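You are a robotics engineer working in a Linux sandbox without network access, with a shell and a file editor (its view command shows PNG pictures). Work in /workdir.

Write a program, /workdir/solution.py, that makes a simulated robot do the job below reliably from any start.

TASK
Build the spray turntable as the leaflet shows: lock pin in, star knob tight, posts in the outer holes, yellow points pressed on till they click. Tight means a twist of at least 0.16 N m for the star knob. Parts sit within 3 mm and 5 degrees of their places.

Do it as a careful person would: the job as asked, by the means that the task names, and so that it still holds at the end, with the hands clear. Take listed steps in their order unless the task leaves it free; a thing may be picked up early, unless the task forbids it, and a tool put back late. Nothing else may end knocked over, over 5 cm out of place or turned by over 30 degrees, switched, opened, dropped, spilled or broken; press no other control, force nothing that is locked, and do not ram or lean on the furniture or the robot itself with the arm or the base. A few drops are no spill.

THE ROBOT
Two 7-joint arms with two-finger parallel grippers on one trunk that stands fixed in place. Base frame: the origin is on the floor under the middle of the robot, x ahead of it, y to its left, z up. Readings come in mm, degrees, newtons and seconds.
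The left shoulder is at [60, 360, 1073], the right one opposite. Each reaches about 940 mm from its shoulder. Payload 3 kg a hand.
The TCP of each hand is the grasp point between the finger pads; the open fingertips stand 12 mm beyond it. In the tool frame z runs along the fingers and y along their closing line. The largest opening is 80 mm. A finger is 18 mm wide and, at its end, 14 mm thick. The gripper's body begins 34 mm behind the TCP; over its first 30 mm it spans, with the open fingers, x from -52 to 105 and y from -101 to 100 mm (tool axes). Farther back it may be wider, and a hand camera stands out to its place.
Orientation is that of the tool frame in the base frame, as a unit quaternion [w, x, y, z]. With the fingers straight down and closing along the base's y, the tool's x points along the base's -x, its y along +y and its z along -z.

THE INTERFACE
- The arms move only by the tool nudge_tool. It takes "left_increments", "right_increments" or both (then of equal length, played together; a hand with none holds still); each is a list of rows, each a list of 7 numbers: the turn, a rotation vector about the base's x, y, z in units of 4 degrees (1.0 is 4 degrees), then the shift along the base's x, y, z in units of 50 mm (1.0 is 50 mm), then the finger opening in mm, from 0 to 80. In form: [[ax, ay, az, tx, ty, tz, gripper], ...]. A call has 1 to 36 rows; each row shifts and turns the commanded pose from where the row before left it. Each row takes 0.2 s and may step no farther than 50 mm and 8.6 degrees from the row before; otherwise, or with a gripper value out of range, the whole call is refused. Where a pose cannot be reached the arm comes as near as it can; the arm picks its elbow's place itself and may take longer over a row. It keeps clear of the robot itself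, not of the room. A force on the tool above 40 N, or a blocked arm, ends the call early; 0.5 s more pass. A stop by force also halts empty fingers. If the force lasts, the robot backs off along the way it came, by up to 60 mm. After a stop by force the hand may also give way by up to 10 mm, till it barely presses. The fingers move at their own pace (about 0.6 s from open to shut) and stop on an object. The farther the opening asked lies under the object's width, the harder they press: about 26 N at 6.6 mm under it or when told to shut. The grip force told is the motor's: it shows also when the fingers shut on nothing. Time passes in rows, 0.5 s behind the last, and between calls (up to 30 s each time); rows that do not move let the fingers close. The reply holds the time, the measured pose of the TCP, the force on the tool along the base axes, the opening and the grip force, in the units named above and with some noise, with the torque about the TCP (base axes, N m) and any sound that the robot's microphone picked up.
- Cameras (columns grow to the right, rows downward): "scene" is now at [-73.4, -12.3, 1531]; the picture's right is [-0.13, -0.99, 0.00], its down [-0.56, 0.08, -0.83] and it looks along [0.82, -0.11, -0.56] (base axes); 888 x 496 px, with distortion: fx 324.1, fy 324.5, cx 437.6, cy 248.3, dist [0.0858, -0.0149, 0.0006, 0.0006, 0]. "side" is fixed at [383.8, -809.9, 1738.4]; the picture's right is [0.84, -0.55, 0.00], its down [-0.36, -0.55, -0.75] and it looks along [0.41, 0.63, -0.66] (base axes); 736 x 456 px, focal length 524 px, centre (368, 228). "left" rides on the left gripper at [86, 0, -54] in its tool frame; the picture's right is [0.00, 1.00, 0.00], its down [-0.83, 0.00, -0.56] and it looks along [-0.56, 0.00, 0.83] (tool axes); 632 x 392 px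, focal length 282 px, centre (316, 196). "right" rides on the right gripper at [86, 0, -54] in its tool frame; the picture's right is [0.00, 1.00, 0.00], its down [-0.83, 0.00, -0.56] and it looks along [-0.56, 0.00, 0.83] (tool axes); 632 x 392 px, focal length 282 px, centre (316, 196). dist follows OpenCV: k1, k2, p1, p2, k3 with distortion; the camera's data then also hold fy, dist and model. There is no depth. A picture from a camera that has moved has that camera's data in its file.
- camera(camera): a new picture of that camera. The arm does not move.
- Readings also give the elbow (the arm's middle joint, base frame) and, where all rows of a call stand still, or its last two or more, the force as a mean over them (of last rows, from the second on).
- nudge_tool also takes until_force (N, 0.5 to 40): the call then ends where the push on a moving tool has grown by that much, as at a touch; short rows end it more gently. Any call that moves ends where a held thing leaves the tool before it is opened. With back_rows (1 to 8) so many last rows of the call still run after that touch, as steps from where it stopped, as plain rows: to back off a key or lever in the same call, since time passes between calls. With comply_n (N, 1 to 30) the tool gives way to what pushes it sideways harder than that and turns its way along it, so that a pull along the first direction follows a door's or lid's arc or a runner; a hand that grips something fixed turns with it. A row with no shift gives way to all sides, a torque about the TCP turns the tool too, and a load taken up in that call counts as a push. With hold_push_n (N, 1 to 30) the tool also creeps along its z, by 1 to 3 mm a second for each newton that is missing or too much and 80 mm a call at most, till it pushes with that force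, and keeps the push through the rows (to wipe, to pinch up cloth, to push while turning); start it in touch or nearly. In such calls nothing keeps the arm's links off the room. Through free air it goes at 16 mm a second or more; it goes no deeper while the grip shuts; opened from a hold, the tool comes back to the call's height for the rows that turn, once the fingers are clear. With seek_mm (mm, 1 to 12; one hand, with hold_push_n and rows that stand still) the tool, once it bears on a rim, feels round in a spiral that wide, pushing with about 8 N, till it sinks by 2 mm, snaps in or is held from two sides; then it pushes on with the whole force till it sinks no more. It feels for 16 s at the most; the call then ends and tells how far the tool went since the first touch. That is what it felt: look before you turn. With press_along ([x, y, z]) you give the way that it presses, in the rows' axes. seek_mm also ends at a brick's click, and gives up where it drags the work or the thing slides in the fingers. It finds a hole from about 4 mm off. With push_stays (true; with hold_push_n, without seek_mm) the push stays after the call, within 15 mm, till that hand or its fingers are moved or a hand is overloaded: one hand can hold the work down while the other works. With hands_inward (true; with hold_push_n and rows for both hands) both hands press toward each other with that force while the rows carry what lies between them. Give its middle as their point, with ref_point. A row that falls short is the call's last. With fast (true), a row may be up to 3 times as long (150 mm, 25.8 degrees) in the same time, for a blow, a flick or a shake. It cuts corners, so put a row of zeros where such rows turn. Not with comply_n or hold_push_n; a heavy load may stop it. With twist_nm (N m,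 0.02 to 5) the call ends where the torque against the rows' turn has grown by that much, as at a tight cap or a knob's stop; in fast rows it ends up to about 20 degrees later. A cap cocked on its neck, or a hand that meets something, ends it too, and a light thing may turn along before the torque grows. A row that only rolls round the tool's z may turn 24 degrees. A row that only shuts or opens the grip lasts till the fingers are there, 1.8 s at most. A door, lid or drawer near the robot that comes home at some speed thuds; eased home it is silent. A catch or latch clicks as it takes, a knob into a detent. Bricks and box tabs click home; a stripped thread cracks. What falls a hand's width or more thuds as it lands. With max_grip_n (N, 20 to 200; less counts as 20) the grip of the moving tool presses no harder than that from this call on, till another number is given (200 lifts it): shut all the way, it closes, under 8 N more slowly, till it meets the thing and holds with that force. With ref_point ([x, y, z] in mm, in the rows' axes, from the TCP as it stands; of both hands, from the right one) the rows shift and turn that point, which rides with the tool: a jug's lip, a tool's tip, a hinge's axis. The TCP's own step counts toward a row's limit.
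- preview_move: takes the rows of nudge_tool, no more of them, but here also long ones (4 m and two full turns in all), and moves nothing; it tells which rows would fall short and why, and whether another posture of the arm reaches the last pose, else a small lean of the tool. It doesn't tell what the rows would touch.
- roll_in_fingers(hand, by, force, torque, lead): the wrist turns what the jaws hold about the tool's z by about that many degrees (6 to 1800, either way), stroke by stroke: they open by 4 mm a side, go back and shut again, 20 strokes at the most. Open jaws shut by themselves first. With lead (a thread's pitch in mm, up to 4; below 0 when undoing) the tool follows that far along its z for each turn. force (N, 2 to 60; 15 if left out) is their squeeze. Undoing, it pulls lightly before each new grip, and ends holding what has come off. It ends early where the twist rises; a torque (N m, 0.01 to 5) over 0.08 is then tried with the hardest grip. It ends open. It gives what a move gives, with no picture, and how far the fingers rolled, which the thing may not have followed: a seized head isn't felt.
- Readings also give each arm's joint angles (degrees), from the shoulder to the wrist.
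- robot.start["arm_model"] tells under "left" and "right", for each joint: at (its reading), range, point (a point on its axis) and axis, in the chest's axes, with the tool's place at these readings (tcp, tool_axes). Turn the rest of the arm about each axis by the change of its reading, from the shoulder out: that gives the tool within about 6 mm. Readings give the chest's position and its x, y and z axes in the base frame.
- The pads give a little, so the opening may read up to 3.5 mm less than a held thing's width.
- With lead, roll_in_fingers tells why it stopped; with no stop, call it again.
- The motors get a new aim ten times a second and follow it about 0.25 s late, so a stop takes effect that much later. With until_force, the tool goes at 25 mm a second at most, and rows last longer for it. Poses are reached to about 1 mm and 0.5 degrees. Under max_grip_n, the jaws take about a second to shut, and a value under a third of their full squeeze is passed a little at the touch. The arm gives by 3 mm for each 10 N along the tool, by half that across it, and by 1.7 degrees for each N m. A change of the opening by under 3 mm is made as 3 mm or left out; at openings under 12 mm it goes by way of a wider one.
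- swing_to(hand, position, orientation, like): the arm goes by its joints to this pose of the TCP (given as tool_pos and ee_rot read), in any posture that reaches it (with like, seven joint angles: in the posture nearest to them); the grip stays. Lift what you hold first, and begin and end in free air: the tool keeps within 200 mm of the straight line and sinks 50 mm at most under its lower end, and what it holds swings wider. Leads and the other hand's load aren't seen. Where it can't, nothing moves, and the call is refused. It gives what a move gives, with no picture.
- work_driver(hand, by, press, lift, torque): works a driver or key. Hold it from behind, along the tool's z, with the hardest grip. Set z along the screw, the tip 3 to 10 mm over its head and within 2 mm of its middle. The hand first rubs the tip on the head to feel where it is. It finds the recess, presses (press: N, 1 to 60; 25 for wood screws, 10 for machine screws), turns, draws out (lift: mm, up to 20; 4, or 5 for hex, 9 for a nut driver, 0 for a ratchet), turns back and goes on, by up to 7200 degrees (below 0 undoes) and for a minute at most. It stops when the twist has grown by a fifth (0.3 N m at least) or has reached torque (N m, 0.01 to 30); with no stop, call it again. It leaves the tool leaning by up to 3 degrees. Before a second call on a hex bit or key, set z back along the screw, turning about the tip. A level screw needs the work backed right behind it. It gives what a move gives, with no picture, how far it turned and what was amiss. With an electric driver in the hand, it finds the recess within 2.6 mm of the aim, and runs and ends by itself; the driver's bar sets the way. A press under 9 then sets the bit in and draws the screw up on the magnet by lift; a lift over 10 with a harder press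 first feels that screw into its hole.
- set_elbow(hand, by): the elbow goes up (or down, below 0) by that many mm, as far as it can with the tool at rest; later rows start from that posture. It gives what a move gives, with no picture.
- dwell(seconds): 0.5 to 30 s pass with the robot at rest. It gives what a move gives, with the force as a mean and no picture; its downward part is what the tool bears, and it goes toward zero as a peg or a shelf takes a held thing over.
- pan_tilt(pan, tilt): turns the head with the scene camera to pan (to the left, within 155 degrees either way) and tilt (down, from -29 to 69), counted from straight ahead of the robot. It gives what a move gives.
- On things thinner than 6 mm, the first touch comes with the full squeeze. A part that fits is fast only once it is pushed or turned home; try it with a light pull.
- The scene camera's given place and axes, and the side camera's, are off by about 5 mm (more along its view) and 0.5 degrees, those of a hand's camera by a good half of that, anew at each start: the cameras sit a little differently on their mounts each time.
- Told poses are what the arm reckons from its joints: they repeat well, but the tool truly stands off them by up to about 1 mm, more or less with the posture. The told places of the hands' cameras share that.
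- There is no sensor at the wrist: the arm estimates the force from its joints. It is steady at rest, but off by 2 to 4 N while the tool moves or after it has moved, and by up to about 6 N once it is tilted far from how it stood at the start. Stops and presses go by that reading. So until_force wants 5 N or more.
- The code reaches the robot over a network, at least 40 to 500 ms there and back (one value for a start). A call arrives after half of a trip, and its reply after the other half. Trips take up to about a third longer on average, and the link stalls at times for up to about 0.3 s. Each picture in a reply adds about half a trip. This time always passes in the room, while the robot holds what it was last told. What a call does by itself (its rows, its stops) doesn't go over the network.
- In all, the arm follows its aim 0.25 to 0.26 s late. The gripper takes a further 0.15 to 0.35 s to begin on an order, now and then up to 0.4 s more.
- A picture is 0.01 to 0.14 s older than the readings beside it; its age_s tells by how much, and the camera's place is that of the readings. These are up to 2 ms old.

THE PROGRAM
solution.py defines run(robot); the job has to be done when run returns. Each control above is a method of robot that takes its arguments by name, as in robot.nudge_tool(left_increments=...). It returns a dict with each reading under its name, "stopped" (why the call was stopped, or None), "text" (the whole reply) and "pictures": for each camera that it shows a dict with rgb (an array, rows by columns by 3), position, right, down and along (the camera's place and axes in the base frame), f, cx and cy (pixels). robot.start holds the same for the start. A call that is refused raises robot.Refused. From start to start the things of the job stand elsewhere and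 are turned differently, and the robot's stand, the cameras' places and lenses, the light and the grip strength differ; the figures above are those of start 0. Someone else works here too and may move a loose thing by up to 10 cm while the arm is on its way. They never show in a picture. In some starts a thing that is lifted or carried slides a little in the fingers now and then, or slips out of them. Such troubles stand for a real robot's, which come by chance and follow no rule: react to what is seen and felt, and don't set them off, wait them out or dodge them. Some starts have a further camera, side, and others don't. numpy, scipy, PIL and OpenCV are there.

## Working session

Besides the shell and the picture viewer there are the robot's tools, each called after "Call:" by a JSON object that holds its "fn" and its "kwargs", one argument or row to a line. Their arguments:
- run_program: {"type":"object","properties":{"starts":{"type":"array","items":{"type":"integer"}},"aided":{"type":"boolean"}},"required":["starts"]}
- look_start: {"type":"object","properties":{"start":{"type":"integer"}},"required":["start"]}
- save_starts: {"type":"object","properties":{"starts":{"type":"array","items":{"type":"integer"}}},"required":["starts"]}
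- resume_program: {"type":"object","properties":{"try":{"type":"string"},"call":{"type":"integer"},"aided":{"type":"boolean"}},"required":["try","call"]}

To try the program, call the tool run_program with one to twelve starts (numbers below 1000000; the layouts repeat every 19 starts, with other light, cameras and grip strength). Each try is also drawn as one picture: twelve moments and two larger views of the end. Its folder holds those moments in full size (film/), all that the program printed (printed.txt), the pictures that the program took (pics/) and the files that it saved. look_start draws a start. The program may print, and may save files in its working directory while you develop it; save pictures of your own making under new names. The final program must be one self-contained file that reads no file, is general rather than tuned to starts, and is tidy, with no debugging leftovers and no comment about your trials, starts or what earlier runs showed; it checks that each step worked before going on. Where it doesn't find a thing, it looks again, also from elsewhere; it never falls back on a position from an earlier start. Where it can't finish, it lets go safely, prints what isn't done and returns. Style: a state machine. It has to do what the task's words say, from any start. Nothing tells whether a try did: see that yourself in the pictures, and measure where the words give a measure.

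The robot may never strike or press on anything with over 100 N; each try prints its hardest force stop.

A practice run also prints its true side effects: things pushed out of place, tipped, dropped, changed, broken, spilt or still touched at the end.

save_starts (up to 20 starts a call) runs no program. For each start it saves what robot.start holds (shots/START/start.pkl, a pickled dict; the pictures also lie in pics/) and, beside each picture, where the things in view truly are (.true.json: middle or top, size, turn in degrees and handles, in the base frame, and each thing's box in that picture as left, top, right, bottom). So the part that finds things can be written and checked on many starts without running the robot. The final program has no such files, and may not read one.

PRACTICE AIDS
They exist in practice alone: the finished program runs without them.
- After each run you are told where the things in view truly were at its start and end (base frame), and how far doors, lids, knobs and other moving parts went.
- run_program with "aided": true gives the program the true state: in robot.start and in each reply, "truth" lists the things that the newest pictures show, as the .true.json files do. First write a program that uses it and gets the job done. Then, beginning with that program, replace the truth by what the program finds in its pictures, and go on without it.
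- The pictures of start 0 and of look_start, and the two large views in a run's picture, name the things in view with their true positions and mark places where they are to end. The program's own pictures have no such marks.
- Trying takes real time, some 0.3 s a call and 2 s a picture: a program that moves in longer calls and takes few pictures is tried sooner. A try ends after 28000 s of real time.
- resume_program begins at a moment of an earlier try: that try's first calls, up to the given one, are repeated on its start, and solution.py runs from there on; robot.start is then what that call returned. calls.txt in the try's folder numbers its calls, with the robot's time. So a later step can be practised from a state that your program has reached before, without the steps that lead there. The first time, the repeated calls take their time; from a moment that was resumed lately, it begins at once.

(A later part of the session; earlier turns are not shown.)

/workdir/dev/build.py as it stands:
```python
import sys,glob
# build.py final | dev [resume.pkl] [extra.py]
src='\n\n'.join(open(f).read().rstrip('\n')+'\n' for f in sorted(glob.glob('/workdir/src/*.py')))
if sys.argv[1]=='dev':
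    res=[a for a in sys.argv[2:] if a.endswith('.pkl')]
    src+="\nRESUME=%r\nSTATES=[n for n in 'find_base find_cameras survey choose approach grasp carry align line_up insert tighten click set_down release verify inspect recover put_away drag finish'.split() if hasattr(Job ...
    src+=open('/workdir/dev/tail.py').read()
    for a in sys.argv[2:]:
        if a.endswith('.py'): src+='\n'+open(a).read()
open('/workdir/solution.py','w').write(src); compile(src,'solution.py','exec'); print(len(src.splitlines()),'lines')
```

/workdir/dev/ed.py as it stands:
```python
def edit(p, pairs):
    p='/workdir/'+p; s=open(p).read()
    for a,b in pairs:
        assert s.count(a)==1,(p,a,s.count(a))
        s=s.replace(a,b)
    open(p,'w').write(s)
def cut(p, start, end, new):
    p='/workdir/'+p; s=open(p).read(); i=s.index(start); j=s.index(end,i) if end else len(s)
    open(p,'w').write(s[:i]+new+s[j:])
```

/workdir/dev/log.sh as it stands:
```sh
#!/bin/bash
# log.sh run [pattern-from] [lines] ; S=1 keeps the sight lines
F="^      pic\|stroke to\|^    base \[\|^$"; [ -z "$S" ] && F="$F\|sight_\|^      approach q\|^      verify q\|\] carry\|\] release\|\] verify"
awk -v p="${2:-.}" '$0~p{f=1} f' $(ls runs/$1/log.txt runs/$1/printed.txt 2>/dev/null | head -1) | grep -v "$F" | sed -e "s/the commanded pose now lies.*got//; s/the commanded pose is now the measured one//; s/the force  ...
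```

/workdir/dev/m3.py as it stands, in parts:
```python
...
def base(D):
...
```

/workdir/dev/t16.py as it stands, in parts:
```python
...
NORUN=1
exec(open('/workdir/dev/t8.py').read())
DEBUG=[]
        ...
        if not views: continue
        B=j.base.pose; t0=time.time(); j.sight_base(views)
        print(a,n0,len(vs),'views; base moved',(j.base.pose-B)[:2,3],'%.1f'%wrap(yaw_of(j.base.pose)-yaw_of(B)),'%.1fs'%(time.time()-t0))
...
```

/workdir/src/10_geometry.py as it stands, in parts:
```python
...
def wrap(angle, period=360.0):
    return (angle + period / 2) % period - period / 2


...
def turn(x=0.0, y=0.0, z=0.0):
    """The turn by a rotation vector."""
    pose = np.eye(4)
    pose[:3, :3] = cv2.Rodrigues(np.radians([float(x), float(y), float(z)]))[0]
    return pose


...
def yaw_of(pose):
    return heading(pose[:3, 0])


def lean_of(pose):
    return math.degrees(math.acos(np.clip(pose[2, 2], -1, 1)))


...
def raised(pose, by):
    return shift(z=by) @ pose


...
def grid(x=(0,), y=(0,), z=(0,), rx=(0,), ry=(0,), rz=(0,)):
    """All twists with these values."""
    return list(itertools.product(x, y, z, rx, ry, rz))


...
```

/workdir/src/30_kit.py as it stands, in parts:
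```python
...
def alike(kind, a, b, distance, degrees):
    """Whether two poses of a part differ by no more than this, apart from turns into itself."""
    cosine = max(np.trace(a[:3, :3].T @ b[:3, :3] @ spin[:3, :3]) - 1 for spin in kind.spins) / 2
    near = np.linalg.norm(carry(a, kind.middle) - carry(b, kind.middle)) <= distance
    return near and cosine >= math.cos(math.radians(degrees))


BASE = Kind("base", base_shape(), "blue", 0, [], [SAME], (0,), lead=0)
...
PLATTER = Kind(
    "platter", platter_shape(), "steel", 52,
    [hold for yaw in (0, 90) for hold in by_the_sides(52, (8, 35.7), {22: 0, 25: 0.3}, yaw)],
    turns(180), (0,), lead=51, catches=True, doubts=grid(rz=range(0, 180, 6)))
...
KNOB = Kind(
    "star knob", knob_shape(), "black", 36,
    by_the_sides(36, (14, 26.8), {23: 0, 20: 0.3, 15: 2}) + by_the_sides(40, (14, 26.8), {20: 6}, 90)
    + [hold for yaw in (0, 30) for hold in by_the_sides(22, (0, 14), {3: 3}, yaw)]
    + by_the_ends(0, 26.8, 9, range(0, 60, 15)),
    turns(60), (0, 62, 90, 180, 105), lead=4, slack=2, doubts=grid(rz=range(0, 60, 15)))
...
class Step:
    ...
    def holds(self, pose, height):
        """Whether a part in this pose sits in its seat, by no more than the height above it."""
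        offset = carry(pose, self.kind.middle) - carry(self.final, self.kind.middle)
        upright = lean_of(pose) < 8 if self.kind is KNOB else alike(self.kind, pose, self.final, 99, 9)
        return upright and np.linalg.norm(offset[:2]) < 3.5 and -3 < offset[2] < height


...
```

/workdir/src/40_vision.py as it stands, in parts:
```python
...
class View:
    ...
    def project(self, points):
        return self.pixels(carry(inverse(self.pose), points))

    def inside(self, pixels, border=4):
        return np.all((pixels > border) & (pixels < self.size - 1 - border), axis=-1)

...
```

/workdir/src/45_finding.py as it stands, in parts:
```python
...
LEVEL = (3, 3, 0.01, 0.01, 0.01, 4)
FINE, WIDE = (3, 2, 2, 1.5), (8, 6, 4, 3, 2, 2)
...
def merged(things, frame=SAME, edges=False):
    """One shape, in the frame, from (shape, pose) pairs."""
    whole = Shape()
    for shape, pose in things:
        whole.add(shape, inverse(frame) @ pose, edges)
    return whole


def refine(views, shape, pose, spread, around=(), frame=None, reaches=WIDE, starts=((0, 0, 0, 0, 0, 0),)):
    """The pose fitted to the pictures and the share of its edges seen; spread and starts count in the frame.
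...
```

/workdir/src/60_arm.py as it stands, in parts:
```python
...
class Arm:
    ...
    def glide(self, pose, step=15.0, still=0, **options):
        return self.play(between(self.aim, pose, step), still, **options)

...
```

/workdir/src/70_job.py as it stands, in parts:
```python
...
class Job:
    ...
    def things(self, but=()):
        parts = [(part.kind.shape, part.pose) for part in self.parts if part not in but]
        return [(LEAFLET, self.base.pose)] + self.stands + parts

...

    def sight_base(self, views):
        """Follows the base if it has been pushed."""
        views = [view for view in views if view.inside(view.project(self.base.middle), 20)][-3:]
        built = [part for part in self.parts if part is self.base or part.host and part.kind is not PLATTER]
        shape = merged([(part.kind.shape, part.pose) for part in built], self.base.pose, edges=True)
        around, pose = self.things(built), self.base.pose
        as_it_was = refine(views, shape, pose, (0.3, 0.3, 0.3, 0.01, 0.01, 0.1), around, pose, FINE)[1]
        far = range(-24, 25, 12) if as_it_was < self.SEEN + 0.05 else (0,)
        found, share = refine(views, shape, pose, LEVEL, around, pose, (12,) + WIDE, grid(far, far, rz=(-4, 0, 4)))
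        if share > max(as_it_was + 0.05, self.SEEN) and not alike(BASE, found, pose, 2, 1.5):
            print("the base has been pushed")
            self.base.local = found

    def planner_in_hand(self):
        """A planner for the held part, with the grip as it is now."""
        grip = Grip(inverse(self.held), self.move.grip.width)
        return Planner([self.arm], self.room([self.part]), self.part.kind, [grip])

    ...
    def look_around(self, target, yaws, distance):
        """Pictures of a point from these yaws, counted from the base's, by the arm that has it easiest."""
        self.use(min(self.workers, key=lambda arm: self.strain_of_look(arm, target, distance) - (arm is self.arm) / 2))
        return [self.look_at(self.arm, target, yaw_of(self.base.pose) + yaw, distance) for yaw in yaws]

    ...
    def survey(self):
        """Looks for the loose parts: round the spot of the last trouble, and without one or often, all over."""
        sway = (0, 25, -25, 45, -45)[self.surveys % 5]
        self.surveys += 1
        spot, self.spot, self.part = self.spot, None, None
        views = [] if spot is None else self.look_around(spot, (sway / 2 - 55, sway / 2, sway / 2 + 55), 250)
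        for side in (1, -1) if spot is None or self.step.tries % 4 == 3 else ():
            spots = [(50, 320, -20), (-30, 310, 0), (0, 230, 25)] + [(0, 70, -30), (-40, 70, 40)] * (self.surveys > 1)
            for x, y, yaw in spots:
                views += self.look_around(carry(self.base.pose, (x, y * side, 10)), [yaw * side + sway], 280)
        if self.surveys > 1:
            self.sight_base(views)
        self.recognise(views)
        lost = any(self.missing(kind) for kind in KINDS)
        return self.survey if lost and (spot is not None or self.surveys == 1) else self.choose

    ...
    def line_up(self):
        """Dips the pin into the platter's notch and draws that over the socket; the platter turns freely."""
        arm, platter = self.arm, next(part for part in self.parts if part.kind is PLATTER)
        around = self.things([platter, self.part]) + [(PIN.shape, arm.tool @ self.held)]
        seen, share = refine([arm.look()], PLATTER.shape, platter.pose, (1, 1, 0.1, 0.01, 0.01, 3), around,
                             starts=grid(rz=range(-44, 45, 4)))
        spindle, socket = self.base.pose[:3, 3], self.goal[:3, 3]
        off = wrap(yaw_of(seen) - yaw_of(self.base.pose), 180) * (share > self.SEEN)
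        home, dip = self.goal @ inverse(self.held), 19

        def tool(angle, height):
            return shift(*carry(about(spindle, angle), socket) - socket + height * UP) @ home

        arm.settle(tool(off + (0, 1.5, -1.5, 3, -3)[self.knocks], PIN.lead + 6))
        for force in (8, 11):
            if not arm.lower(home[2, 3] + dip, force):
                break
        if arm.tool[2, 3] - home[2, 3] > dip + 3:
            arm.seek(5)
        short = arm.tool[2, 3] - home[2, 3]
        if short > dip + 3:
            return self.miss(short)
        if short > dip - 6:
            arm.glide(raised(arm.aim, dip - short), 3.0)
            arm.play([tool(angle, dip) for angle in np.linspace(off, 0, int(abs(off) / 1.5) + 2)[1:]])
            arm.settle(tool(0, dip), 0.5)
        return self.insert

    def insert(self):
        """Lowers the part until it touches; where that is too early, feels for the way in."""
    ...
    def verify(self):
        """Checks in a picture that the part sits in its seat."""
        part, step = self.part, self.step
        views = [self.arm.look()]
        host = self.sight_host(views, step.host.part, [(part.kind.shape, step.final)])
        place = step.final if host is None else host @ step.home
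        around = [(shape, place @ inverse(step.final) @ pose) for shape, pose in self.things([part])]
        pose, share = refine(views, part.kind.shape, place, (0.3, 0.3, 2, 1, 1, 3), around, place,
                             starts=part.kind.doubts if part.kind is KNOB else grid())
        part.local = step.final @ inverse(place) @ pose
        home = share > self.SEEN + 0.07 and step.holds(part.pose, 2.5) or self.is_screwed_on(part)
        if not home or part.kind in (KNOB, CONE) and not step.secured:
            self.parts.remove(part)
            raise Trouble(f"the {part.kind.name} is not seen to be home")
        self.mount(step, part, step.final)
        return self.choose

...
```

```bash
cd /workdir && cat > /tmp/e.py <<'E'
import sys; sys.path.insert(0,'/workdir/dev')
from ed import *
J='src/70_job.py'
cut(J,'    def sight_base(self, views):','    def planner_in_hand','''    def pushed_base(self, views):
        """The base's pose if the pictures show that it has been pushed, else None."""
        views = [view for view in views if view.inside(view.project(self.base.middle), 20)][-3:]
        built = [part for part in self.parts if part is self.base or part.host and part.kind is not PLATTER]
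        shape = merged([(part.kind.shape, part.pose) for part in built], self.base.pose, edges=True)
        around, pose = self.things(built), self.base.pose
        best = pose, refine(views, shape, pose, (0.3, 0.3, 0.3, 0.01, 0.01, 0.1), around, pose, FINE)[1]
        far = range(-24, 25, 12) if best[1] < self.SEEN + 0.05 else (0,)
        for spread, yaws in ((0.01, (0,)), (4, (-4, 0, 4))):
            found = refine(views, shape, pose, LEVEL[:5] + (spread,), around, pose, (12,) + WIDE, grid(far, far, rz=yaws))
            best = found if found[1] > max(best[1] + 0.05, self.SEEN) else best
        return None if alike(BASE, best[0], pose, 2, 1.5) else best[0]

''')
edit(J,[('''        if self.surveys > 1:
            self.sight_base(views)
''','''        if self.surveys > 1 and self.pushed_base(views) is not None:
            pose = self.pushed_base(self.look_around(self.base.middle, (-50, 0, 50), 270))
            self.base.local = self.base.pose if pose is None else pose
''')])
edit('dev/t16.py',[("j.sight_base(views)","P=j.pushed_base(views); j.base.local=B if P is None else P")])
E
python3 /tmp/e.py; B=1 python3 dev/t16.py 018_start{38,39,41,54,55}:all 018_start43:889 018_start52:255 018_start46:86 018_start40:216 | awk '{print $1,$2,$7,$8,$9,$10,$11,$12}' | paste - - | head -40
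```

```text
018_start38:all 301 [0. 0.] 0.0 0.8s  	018_start38:all 334 [-0.8 2.18] -0.0 0.6s  
018_start38:all 357 [-1.02 2.72] -0.0 0.3s  	018_start38:all 376 [-1.02 2.11] -0.0 0.5s  
018_start38:all 394 [-0.83 2.97] 0.0 0.2s  	018_start38:all 414 [-0.8 3.22] 0.0 0.3s  
018_start38:all 432 [-0.43 3.67] 0.0 1.2s  	018_start38:all 450 [-1.29 3.42] -0.0 0.3s  
018_start38:all 471 [-0.55 3.51] 0.0 1.2s  	018_start38:all 491 [-0.65 3.53] 0.0 1.2s  
018_start38:all 512 [-0.82 3.36] -0.0 0.3s  	018_start38:all 532 [-0.48 3.7 ] -0.0 1.1s 
018_start38:all 553 [-1.43 3.41] -0.0 0.2s  	018_start38:all 571 [-0.8 3.83] -0.0 1.1s  
018_start39:all 468 [3.76 1.65] -1.7 4.1s  	018_start39:all 574 [4.57 7.36] 0.0 1.5s  
018_start39:all 728 [4.66 1.59] -0.0 3.3s  	018_start39:all 804 [4.51 1.41] -0.0 3.5s  
018_start39:all 860 [4.37 1.41] -0.0 3.3s  	018_start39:all 889 [0. 0.] 0.0 0.0s  
018_start39:all 921 [5.01 3.11] 0.0 1.5s  	018_start39:all 950 [0. 0.] 0.0 0.0s  
018_start39:all 986 [4.64 4.4 ] -0.0 1.6s 	018_start39:all 1015 [0. 0.] 0.0 0.0s  
018_start39:all 1045 [0. 0.] 0.0 0.0s  	018_start39:all 1077 [5.63 2.81] -0.0 1.6s  
018_start39:all 1111 [0. 0.] 0.0 0.0s  	018_start39:all 1141 [4.63 4.48] 0.0 1.7s  
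018_start39:all 1173 [4.03 7.12] -0.0 1.7s  	018_start39:all 1203 [0. 0.] 0.0 0.0s  
018_start39:all 1232 [4.97 2.45] 0.0 1.6s  	018_start39:all 1262 [0. 0.] 0.0 0.0s  
018_start41:all 188 [0. 0.] 0.0 0.0s  	018_start41:all 214 [0. 0.] 0.0 0.3s  
018_start54:all 234 [0. 0.] 0.0 0.0s  	018_start54:all 276 [-0.33 7.77] -0.1 0.3s  
018_start54:all 292 [0. 0.] 0.0 0.3s  	018_start54:all 555 [-0.5 5.9] 0.0 1.7s  
018_start55:all 487 [0. 0.] 0.0 0.4s  	018_start43:889 889 [11.05 24.64] 1.6 4.7s  
018_start52:255 255 [0. 0.] 0.0 0.8s  	018_start46:86 86 [0. 0.] 0.0 1.0s  
018_start40:216 216 [0. 0.] 0.0 0.8s  	
```

```bash
cd /workdir && cat > /tmp/e.py <<'E'
import sys; sys.path.insert(0,'/workdir/dev')
from ed import *
J='src/70_job.py'
edit(J,[('''        if short > dip - 6:
            arm.glide(raised(arm.aim, dip - short), 3.0)
''','''        platter.local = turn(z=-wrap(yaw_of(platter.local), 180)) @ platter.local
        if short > dip - 6:
            arm.glide(raised(arm.aim, dip - short), 3.0)
'''),
('''        pose, share = refine(views, part.kind.shape, place, (0.3, 0.3, 2, 1, 1, 3), around, place,
                             starts=part.kind.doubts if part.kind is KNOB else grid())
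''','''        starts = grid(rz=range(-28, 29, 4) if part.kind in (KNOB, PLATTER) else (0,))
        pose, share = refine(views, part.kind.shape, place, (0.3, 0.3, 2, 1, 1, 3), around, place, starts=starts)
''')])
edit('src/30_kit.py',[('''        upright = lean_of(pose) < 8 if self.kind is KNOB else alike(self.kind, pose, self.final, 99, 9)
        return upright and''','''        spins_freely = self.kind in (KNOB, PLATTER)
        upright = alike(self.kind, pose, self.final, 99, 31 if spins_freely else 9)
        upright = upright and (lean_of(pose) < 8 or not spins_freely)
        return upright and''')])
E
python3 /tmp/e.py; python3 dev/t15.py "short" 017 018 | sed -n '/^short/,/^washer/p'; dev/log.sh 018_start43 "== short arm" 12; python3 dev/t2.py 0 2 | cut -c1-110 | awk '$0~/DETOUR|start|drag|survey/ || NR%9==0'
```

```text
short arm in the hub       n=20 home=10 seek=10
     017:21 r      seat [1.  0.5] at [-1.4  1.   2.7] sum [-0.4  1.5] hand [ 0.7 -0.5  3.5]
     017:25 r seek seat [0. 0.] at [ 1.8 -1.   2.6] sum [ 1.8 -1. ] hand [ 1.5 -2.   2.5]
     017:26 r      seat [-1.7  0.5] at [ 0.4 -0.  -0.2] sum [-1.3  0.5] hand [ 0.8 -0.6 -0.6]
     017:28 r      seat [ 0.5 -1. ] at [-0.4  0.4  0. ] sum [ 0.1 -0.5] hand [ 0.6 -0.1  0.1]
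     017:29 r      seat [0. 0.] at [-0.9  0.7  5.9] sum [-0.9  0.7] hand [ 2.6 -1.3  8.5]
     017:30 r seek seat [0.4 1.7] at [-0.1 -0.3 10.5] sum [0.2 1.5] hand [ 2.  -1.6  0. ]
     017:30 r seek seat [-0.2  1.8] at [ 0.7 -0.6  7.8] sum [0.6 1.2] hand [ 0.2 -0.1  2.7]
     017:31 r seek seat [0. 0.] at [-7.  -2.2 39.2] sum [-7.  -2.2] hand [-10.1   0.2  18.6]
     017:31 r seek seat [ 1.3 -0.4] at [-1.4  0.4 10.6] sum [-0.1  0.1] hand [0.2 0.6 7.1]
     017:33 r      seat [-1.  -0.6] at [ 0.6  0.5 -0.3] sum [-0.4 -0.1] hand [ 0.1 -0.1  0.1]
     017:35 r      seat [0.8 1.8] at [ 0.3 -0.4  0.3] sum [1.1 1.4] hand [ 2.1 -0.7 -0.4]
     018:39 r      seat [0.4 0.2] at [ 0.2  0.1 -0.1] sum [0.6 0.4] hand [-0.5 -0.5 -0.3]
     018:41 r      seat [-0.3 -0.2] at [-0.4  0.7  9.6] sum [-0.7  0.5] hand [-0.8  0.3  8.8]
     018:43 r seek seat [ 0.5 -1.2] at [ 8.9  0.2 43.4] sum [ 9.4 -1. ] hand [ 5.8 -5.2 17.1]
     018:43 r seek seat [ 2.9 -0.6] at [-4.3  0.1  5.1] sum [-1.4 -0.4] hand [0.4 0.7 8.2]
     018:44 r seek seat [0.5 0.6] at [ 1.  -0.6  5.1] sum [ 1.5 -0. ] hand [ 0.2 -0.5  4. ]
     018:49 r seek seat [ 0.8 -0.3] at [0.6 0.7 3. ] sum [1.4 0.5] hand [ 0.5 -1.7  3.3]
     018:51 r seek seat [0.7 1.5] at [1.3 0.2 3.2] sum [2.  1.7] hand [ 1.8 -1.7  6. ]
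     018:54 r      seat [0. 0.] at [2.4 0.8 4.8] sum [2.4 0.8] hand [ 2.9 -2.8  6.1]
     018:55 r      seat [0.  0.3] at [-1.2  0.1  1.6] sum [-1.1  0.4] hand [ 1.1 -1.1  3.1]
washer on the spindle      n=17 home=17 seek=4
[460 t758 c0.2] choose == short arm in the hub: right cost 2.6 grip [42. 0. 17.] yaw -0 lean 0 -> yaw 178 lean 0
[463 t764 c0.2] approach 
[467 t771 c0.0] grasp w 19.5 gf 23 q [-20. 46. 24. 65. -18. 73. 3.]
[472 t780 c0.3] align inhand [ 0.67 0.06 -0.02 -0. -0.32 0.09] seat [ 0.5 -1.18 0.32]
 #473 ["row 19 (right hand): TOUCH; "] [712.4, -84.0, 1073.8] [-0.5, 2.4, -1.2]
 #474 ["row 14 (right hand): TOUCH; "] [712.4, -83.8, 1061.9] [-2.9, 2.7, 2.0]
 #475 SEEK ['the right : [0.7, 0.2, -5.7]', 'row 3 (right hand): SANK; '] [713.0, -83.5, 1055.6] [-0.2, 2.0, 0.2]
the short arm stopped 14.8 mm short of its seat
[477 t794 c0.5] insert inhand [ 5.81 0.03 -5.23 -0.01 17.11 0.15] seat [ 0.5 -1.18 0.32] at [ 8.91 0.16 43.39] q [ -13. 44. 57. 70. -34. 84. -138.]
[478 t794 c0.2] align inhand [-0. -0. -0. 0. 0. 0.] seat [ 0.5 -1.18 0.32]
[486 t806 c0.1] align inhand [ 0.08 -0.04 0.01 0.02 0.02 0.04] seat [ 2.89 -0.56 0.08]
 #487 ["row 15 (right hand): TOUCH; "] [802.0, -86.8, 1077.2] [0.6, 1.6, 0.1]
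start 0
done: roller 4 in its fork
  short arm in the hub       right  2.6 [42.  0. 17.]    0/ 0 ->  180/ 0  drop 0 0.2s
done: post 2 in its outer hole
  point 3 clicked on         right  2.5 [ 0.  0. 13.]  -15/ 0 ->   15/ 0  drop 0 0.1s
start 2
  roller 3 in its fork       right  2.9 [3. 0. 0.]  -45/ 0 -> -135/10  drop 2 0.1s
done: lock pin in
  post 1 in its outer hole   right  0.0 [ 0.  0. 29.]  -90/ 0 ->  -45/ 0  drop 0 0.2s
done: point 1 clicked on
```

```bash
cd /workdir && cat dev/t9.py; (timeout 280 python3 dev/t9.py 0 2>&1 | tail -12 | cut -c1-220) & (timeout 280 python3 dev/t9.py 2 2>&1 | tail -12 | cut -c1-220 > /tmp/t9b); wait; cat /tmp/t9b
```

```text
# t9.py START kind[,kind] [n] : plans for parts that lie anyhow
NORUN=1
exec(open('/workdir/dev/t2.py').read())
def state(st,index):
    j=setup(st)
    for s in j.steps[:index]:
        p=j.loose(s.kind)[0]; p.local=s.place; j.mount(s,p,s.final)
    return j
def scatter(j,part,rest,rng):
    room=j.room([part]); kind=part.kind
    while 1:
        x,y=rng.uniform(-130,130),rng.uniform(-330,330)
        pose=j.base.pose@shift(x,y)@turn(z=rng.uniform(0,360))@rest
        if room.lift(raised(pose,1),kind.shape.skin(0,2))[0]<0: return pose
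if __name__=='__main__' and len(sys.argv)>2:
  st=int(sys.argv[1]); rng=np.random.default_rng(1); n=int(sys.argv[3]) if len(sys.argv)>3 else 5
  for index in map(int,sys.argv[2].split(',')):
    j=state(st,index); step=j.steps[index]; kind=step.kind; part=j.loose(kind)[0]
    for lean,rest in zip(kind.leans,kind.rests):
        out=[]
        for i in range(n):
            part.local=scatter(j,part,rest,rng); t0=time.time(); m=Planner(j.arms,j.room([part]),kind).to_seat(part.pose,[s for s in j.steps if s.kind is kind and s.part is None],200)
            p=carry(inverse(j.base.pose),part.middle)
            out.append('(%d,%d):%s %.0fs'%(p[0],p[1],('DRAG' if Planner(j.arms,j.room([part]),kind).drag(part.pose)[0] else 'NONE') if not m.arm else '%s%.0f'%('' if m.step else 'D',m.cost)+'[%.0f>%.0f]'%(180-lean_of(m.source@m.grip.pose),180-lean_of(m.goal@m.grip.pose)),time.time()-t0))
        print(st,step.name,'lean',lean,' '.join(out),flush=True)
```

```bash
cd /workdir && (timeout 500 python3 dev/t9.py 0 6,11,15,10 6 2>&1 | cut -c1-220 > /tmp/t9a) & (cd /workdir; timeout 500 python3 dev/t9.py 2 6,11,4 6 2>&1 | cut -c1-220 > /tmp/t9b); wait; cat /tmp/t9a /tmp/t9b
```

```text
done: roller 1 in its fork
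done: roller 2 in its fork
done: roller 3 in its fork
done: roller 4 in its fork
done: bushing on the spindle
done: platter on the bushing
0 lock pin in lean 100 (20,283):D42[0>10] 4s (-128,189):D40[10>0] 1s (-99,-156):D40[10>0] 1s (114,170):DRAG 0s (-113,40):DRAG 0s (-131,79):D49[30>20] 1s
0 lock pin in lean 90 (4,-170):D41[0>0] 1s (-112,220):28[30>60] 1s (97,271):DRAG 0s (79,226):D46[20>20] 1s (-95,84):28[30>60] 0s (-134,94):DRAG 0s
0 lock pin in lean 180 (84,254):D77[50>30] 1s (-66,177):D74[50>30] 1s (-87,-82):D75[50>30] 1s (49,-212):DRAG 0s (-128,-156):D74[50>30] 1s (-102,87):D74[50>30] 1s
done: roller 1 in its fork
done: roller 2 in its fork
done: roller 3 in its fork
done: roller 4 in its fork
done: bushing on the spindle
done: platter on the bushing
done: lock pin in
done: long arm in the hub
done: short arm in the hub
done: washer on the spindle
done: star knob tight
0 post 1 in its outer hole lean 90 (67,121):NONE 1s (-132,-161):21[40>50] 2s (0,227):D39[15>0] 2s (-58,-103):DRAG 0s (101,175):DRAG 0s (68,-245):D37[0>0] 2s
done: roller 1 in its fork
done: roller 2 in its fork
done: roller 3 in its fork
done: roller 4 in its fork
done: bushing on the spindle
done: platter on the bushing
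done: lock pin in
done: long arm in the hub
done: short arm in the hub
done: washer on the spindle
done: star knob tight
done: post 1 in its outer hole
done: post 2 in its outer hole
done: post 3 in its outer hole
done: post 4 in its outer hole
0 point 1 clicked on lean 0 (-81,-70):12[30>30] 0s (88,-72):NONE 0s (32,127):NONE 0s (-77,322):9[10>10] 0s (105,-318):12[30>30] 0s (27,201):9[10>10] 0s
0 point 1 clicked on lean 90 (-32,155):DRAG 0s (-103,-167):D32[0>0] 2s (83,166):NONE 0s (-114,321):21[30>60] 2s (-136,-198):20[40>50] 2s (13,-241):22[30>60] 2s
0 point 1 clicked on lean 117.6 (67,-157):DRAG 0s (-103,-219):D34[18>10] 5s (104,202):NONE 0s (91,274):D41[13>30] 8s (-90,-104):DRAG 0s (40,-156):D44[16>20] 6s
done: roller 1 in its fork
done: roller 2 in its fork
done: roller 3 in its fork
done: roller 4 in its fork
done: bushing on the spindle
done: platter on the bushing
done: lock pin in
done: long arm in the hub
done: short arm in the hub
done: washer on the spindle
0 star knob tight lean 0 (-29,-316):2[10>10] 1s (99,-121):NONE 0s (-95,-74):9[10>10] 0s (110,80):NONE 0s (79,189):D20[10>10] 3s (44,127):DRAG 0s
0 star knob tight lean 62 (-126,-298):14[32>30] 0s (47,301):21[2>60] 3s (111,-33):NONE 0s (-119,-64):DRAG 0s (38,-155):DRAG 0s (110,108):NONE 0s
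0 star knob tight lean 90 (-93,306):23[50>40] 4s (-111,-296):DRAG 0s (-72,-149):D31[20>8] 6s (51,-250):DRAG 0s (-78,-156):D40[15>15] 3s (-61,186):D34[0>0] 5s
0 star knob tight lean 180 (81,279):D63[40>35] 6s (-76,-96):DRAG 6s (49,219):DRAG 0s (29,-164):DRAG 0s (-55,295):D62[40>35] 9s (38,-146):DRAG 0s
0 star knob tight lean 105 (-76,-105):DRAG 0s (62,230):D42[21>15] 2s (53,-113):DRAG 0s (-82,-136):D45[5>10] 2s (28,239):D63[35>35] 2s (-93,-78):DRAG 0s
done: roller 1 in its fork
done: roller 2 in its fork
done: roller 3 in its fork
done: roller 4 in its fork
done: bushing on the spindle
done: platter on the bushing
2 lock pin in lean 100 (20,283):D42[10>0] 1s (-128,189):D42[10>0] 1s (-99,-156):D49[20>30] 1s (114,170):NONE 0s (-113,40):DRAG 0s (-131,79):D51[30>20] 1s
2 lock pin in lean 90 (4,-170):D41[0>0] 8s (-112,220):31[30>60] 6s (97,271):D40[0>0] 1s (79,226):D44[10>10] 1s (-95,84):31[30>60] 1s (-134,94):DRAG 0s
2 lock pin in lean 180 (84,254):D67[50>30] 1s (-66,177):D67[50>30] 1s (-87,-82):D70[50>30] 5s (49,-212):DRAG 0s (-128,-156):DRAG 2s (-102,87):D67[50>30] 2s
done: roller 1 in its fork
done: roller 2 in its fork
done: roller 3 in its fork
done: roller 4 in its fork
done: bushing on the spindle
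done: platter on the bushing
done: lock pin in
done: long arm in the hub
done: short arm in the hub
done: washer on the spindle
done: star knob tight
2 post 1 in its outer hole lean 90 (67,121):DRAG 1s (-132,-161):D43[20>20] 4s (0,227):D38[15>0] 7s (-58,-103):DRAG 0s (101,175):DRAG 0s (68,-245):D35[0>0] 3s
done: roller 1 in its fork
done: roller 2 in its fork
done: roller 3 in its fork
done: roller 4 in its fork
2 bushing on the spindle lean 0 (-81,-70):6[20>20] 3s (88,-72):4[10>10] 1s (32,127):2[0>0] 2s (-77,322):2[0>0] 1s (27,201):2[0>0] 2s (-35,172):2[0>0] 4s
2 bushing on the spindle lean 90 (-104,-164):21[40>50] 13s (81,169):21[40>50] 6s (-115,324):20[40>50] 6s (-138,-197):22[30>60] 5s (71,-160):D47[20>20] 9s (100,205):DRAG 0s
```

```bash
cd /workdir && python3 dev/build.py dev && awk 'length>120{print FILENAME": "FNR}' src/*
```

```text
2281 lines
src/70_job.py: 113
```

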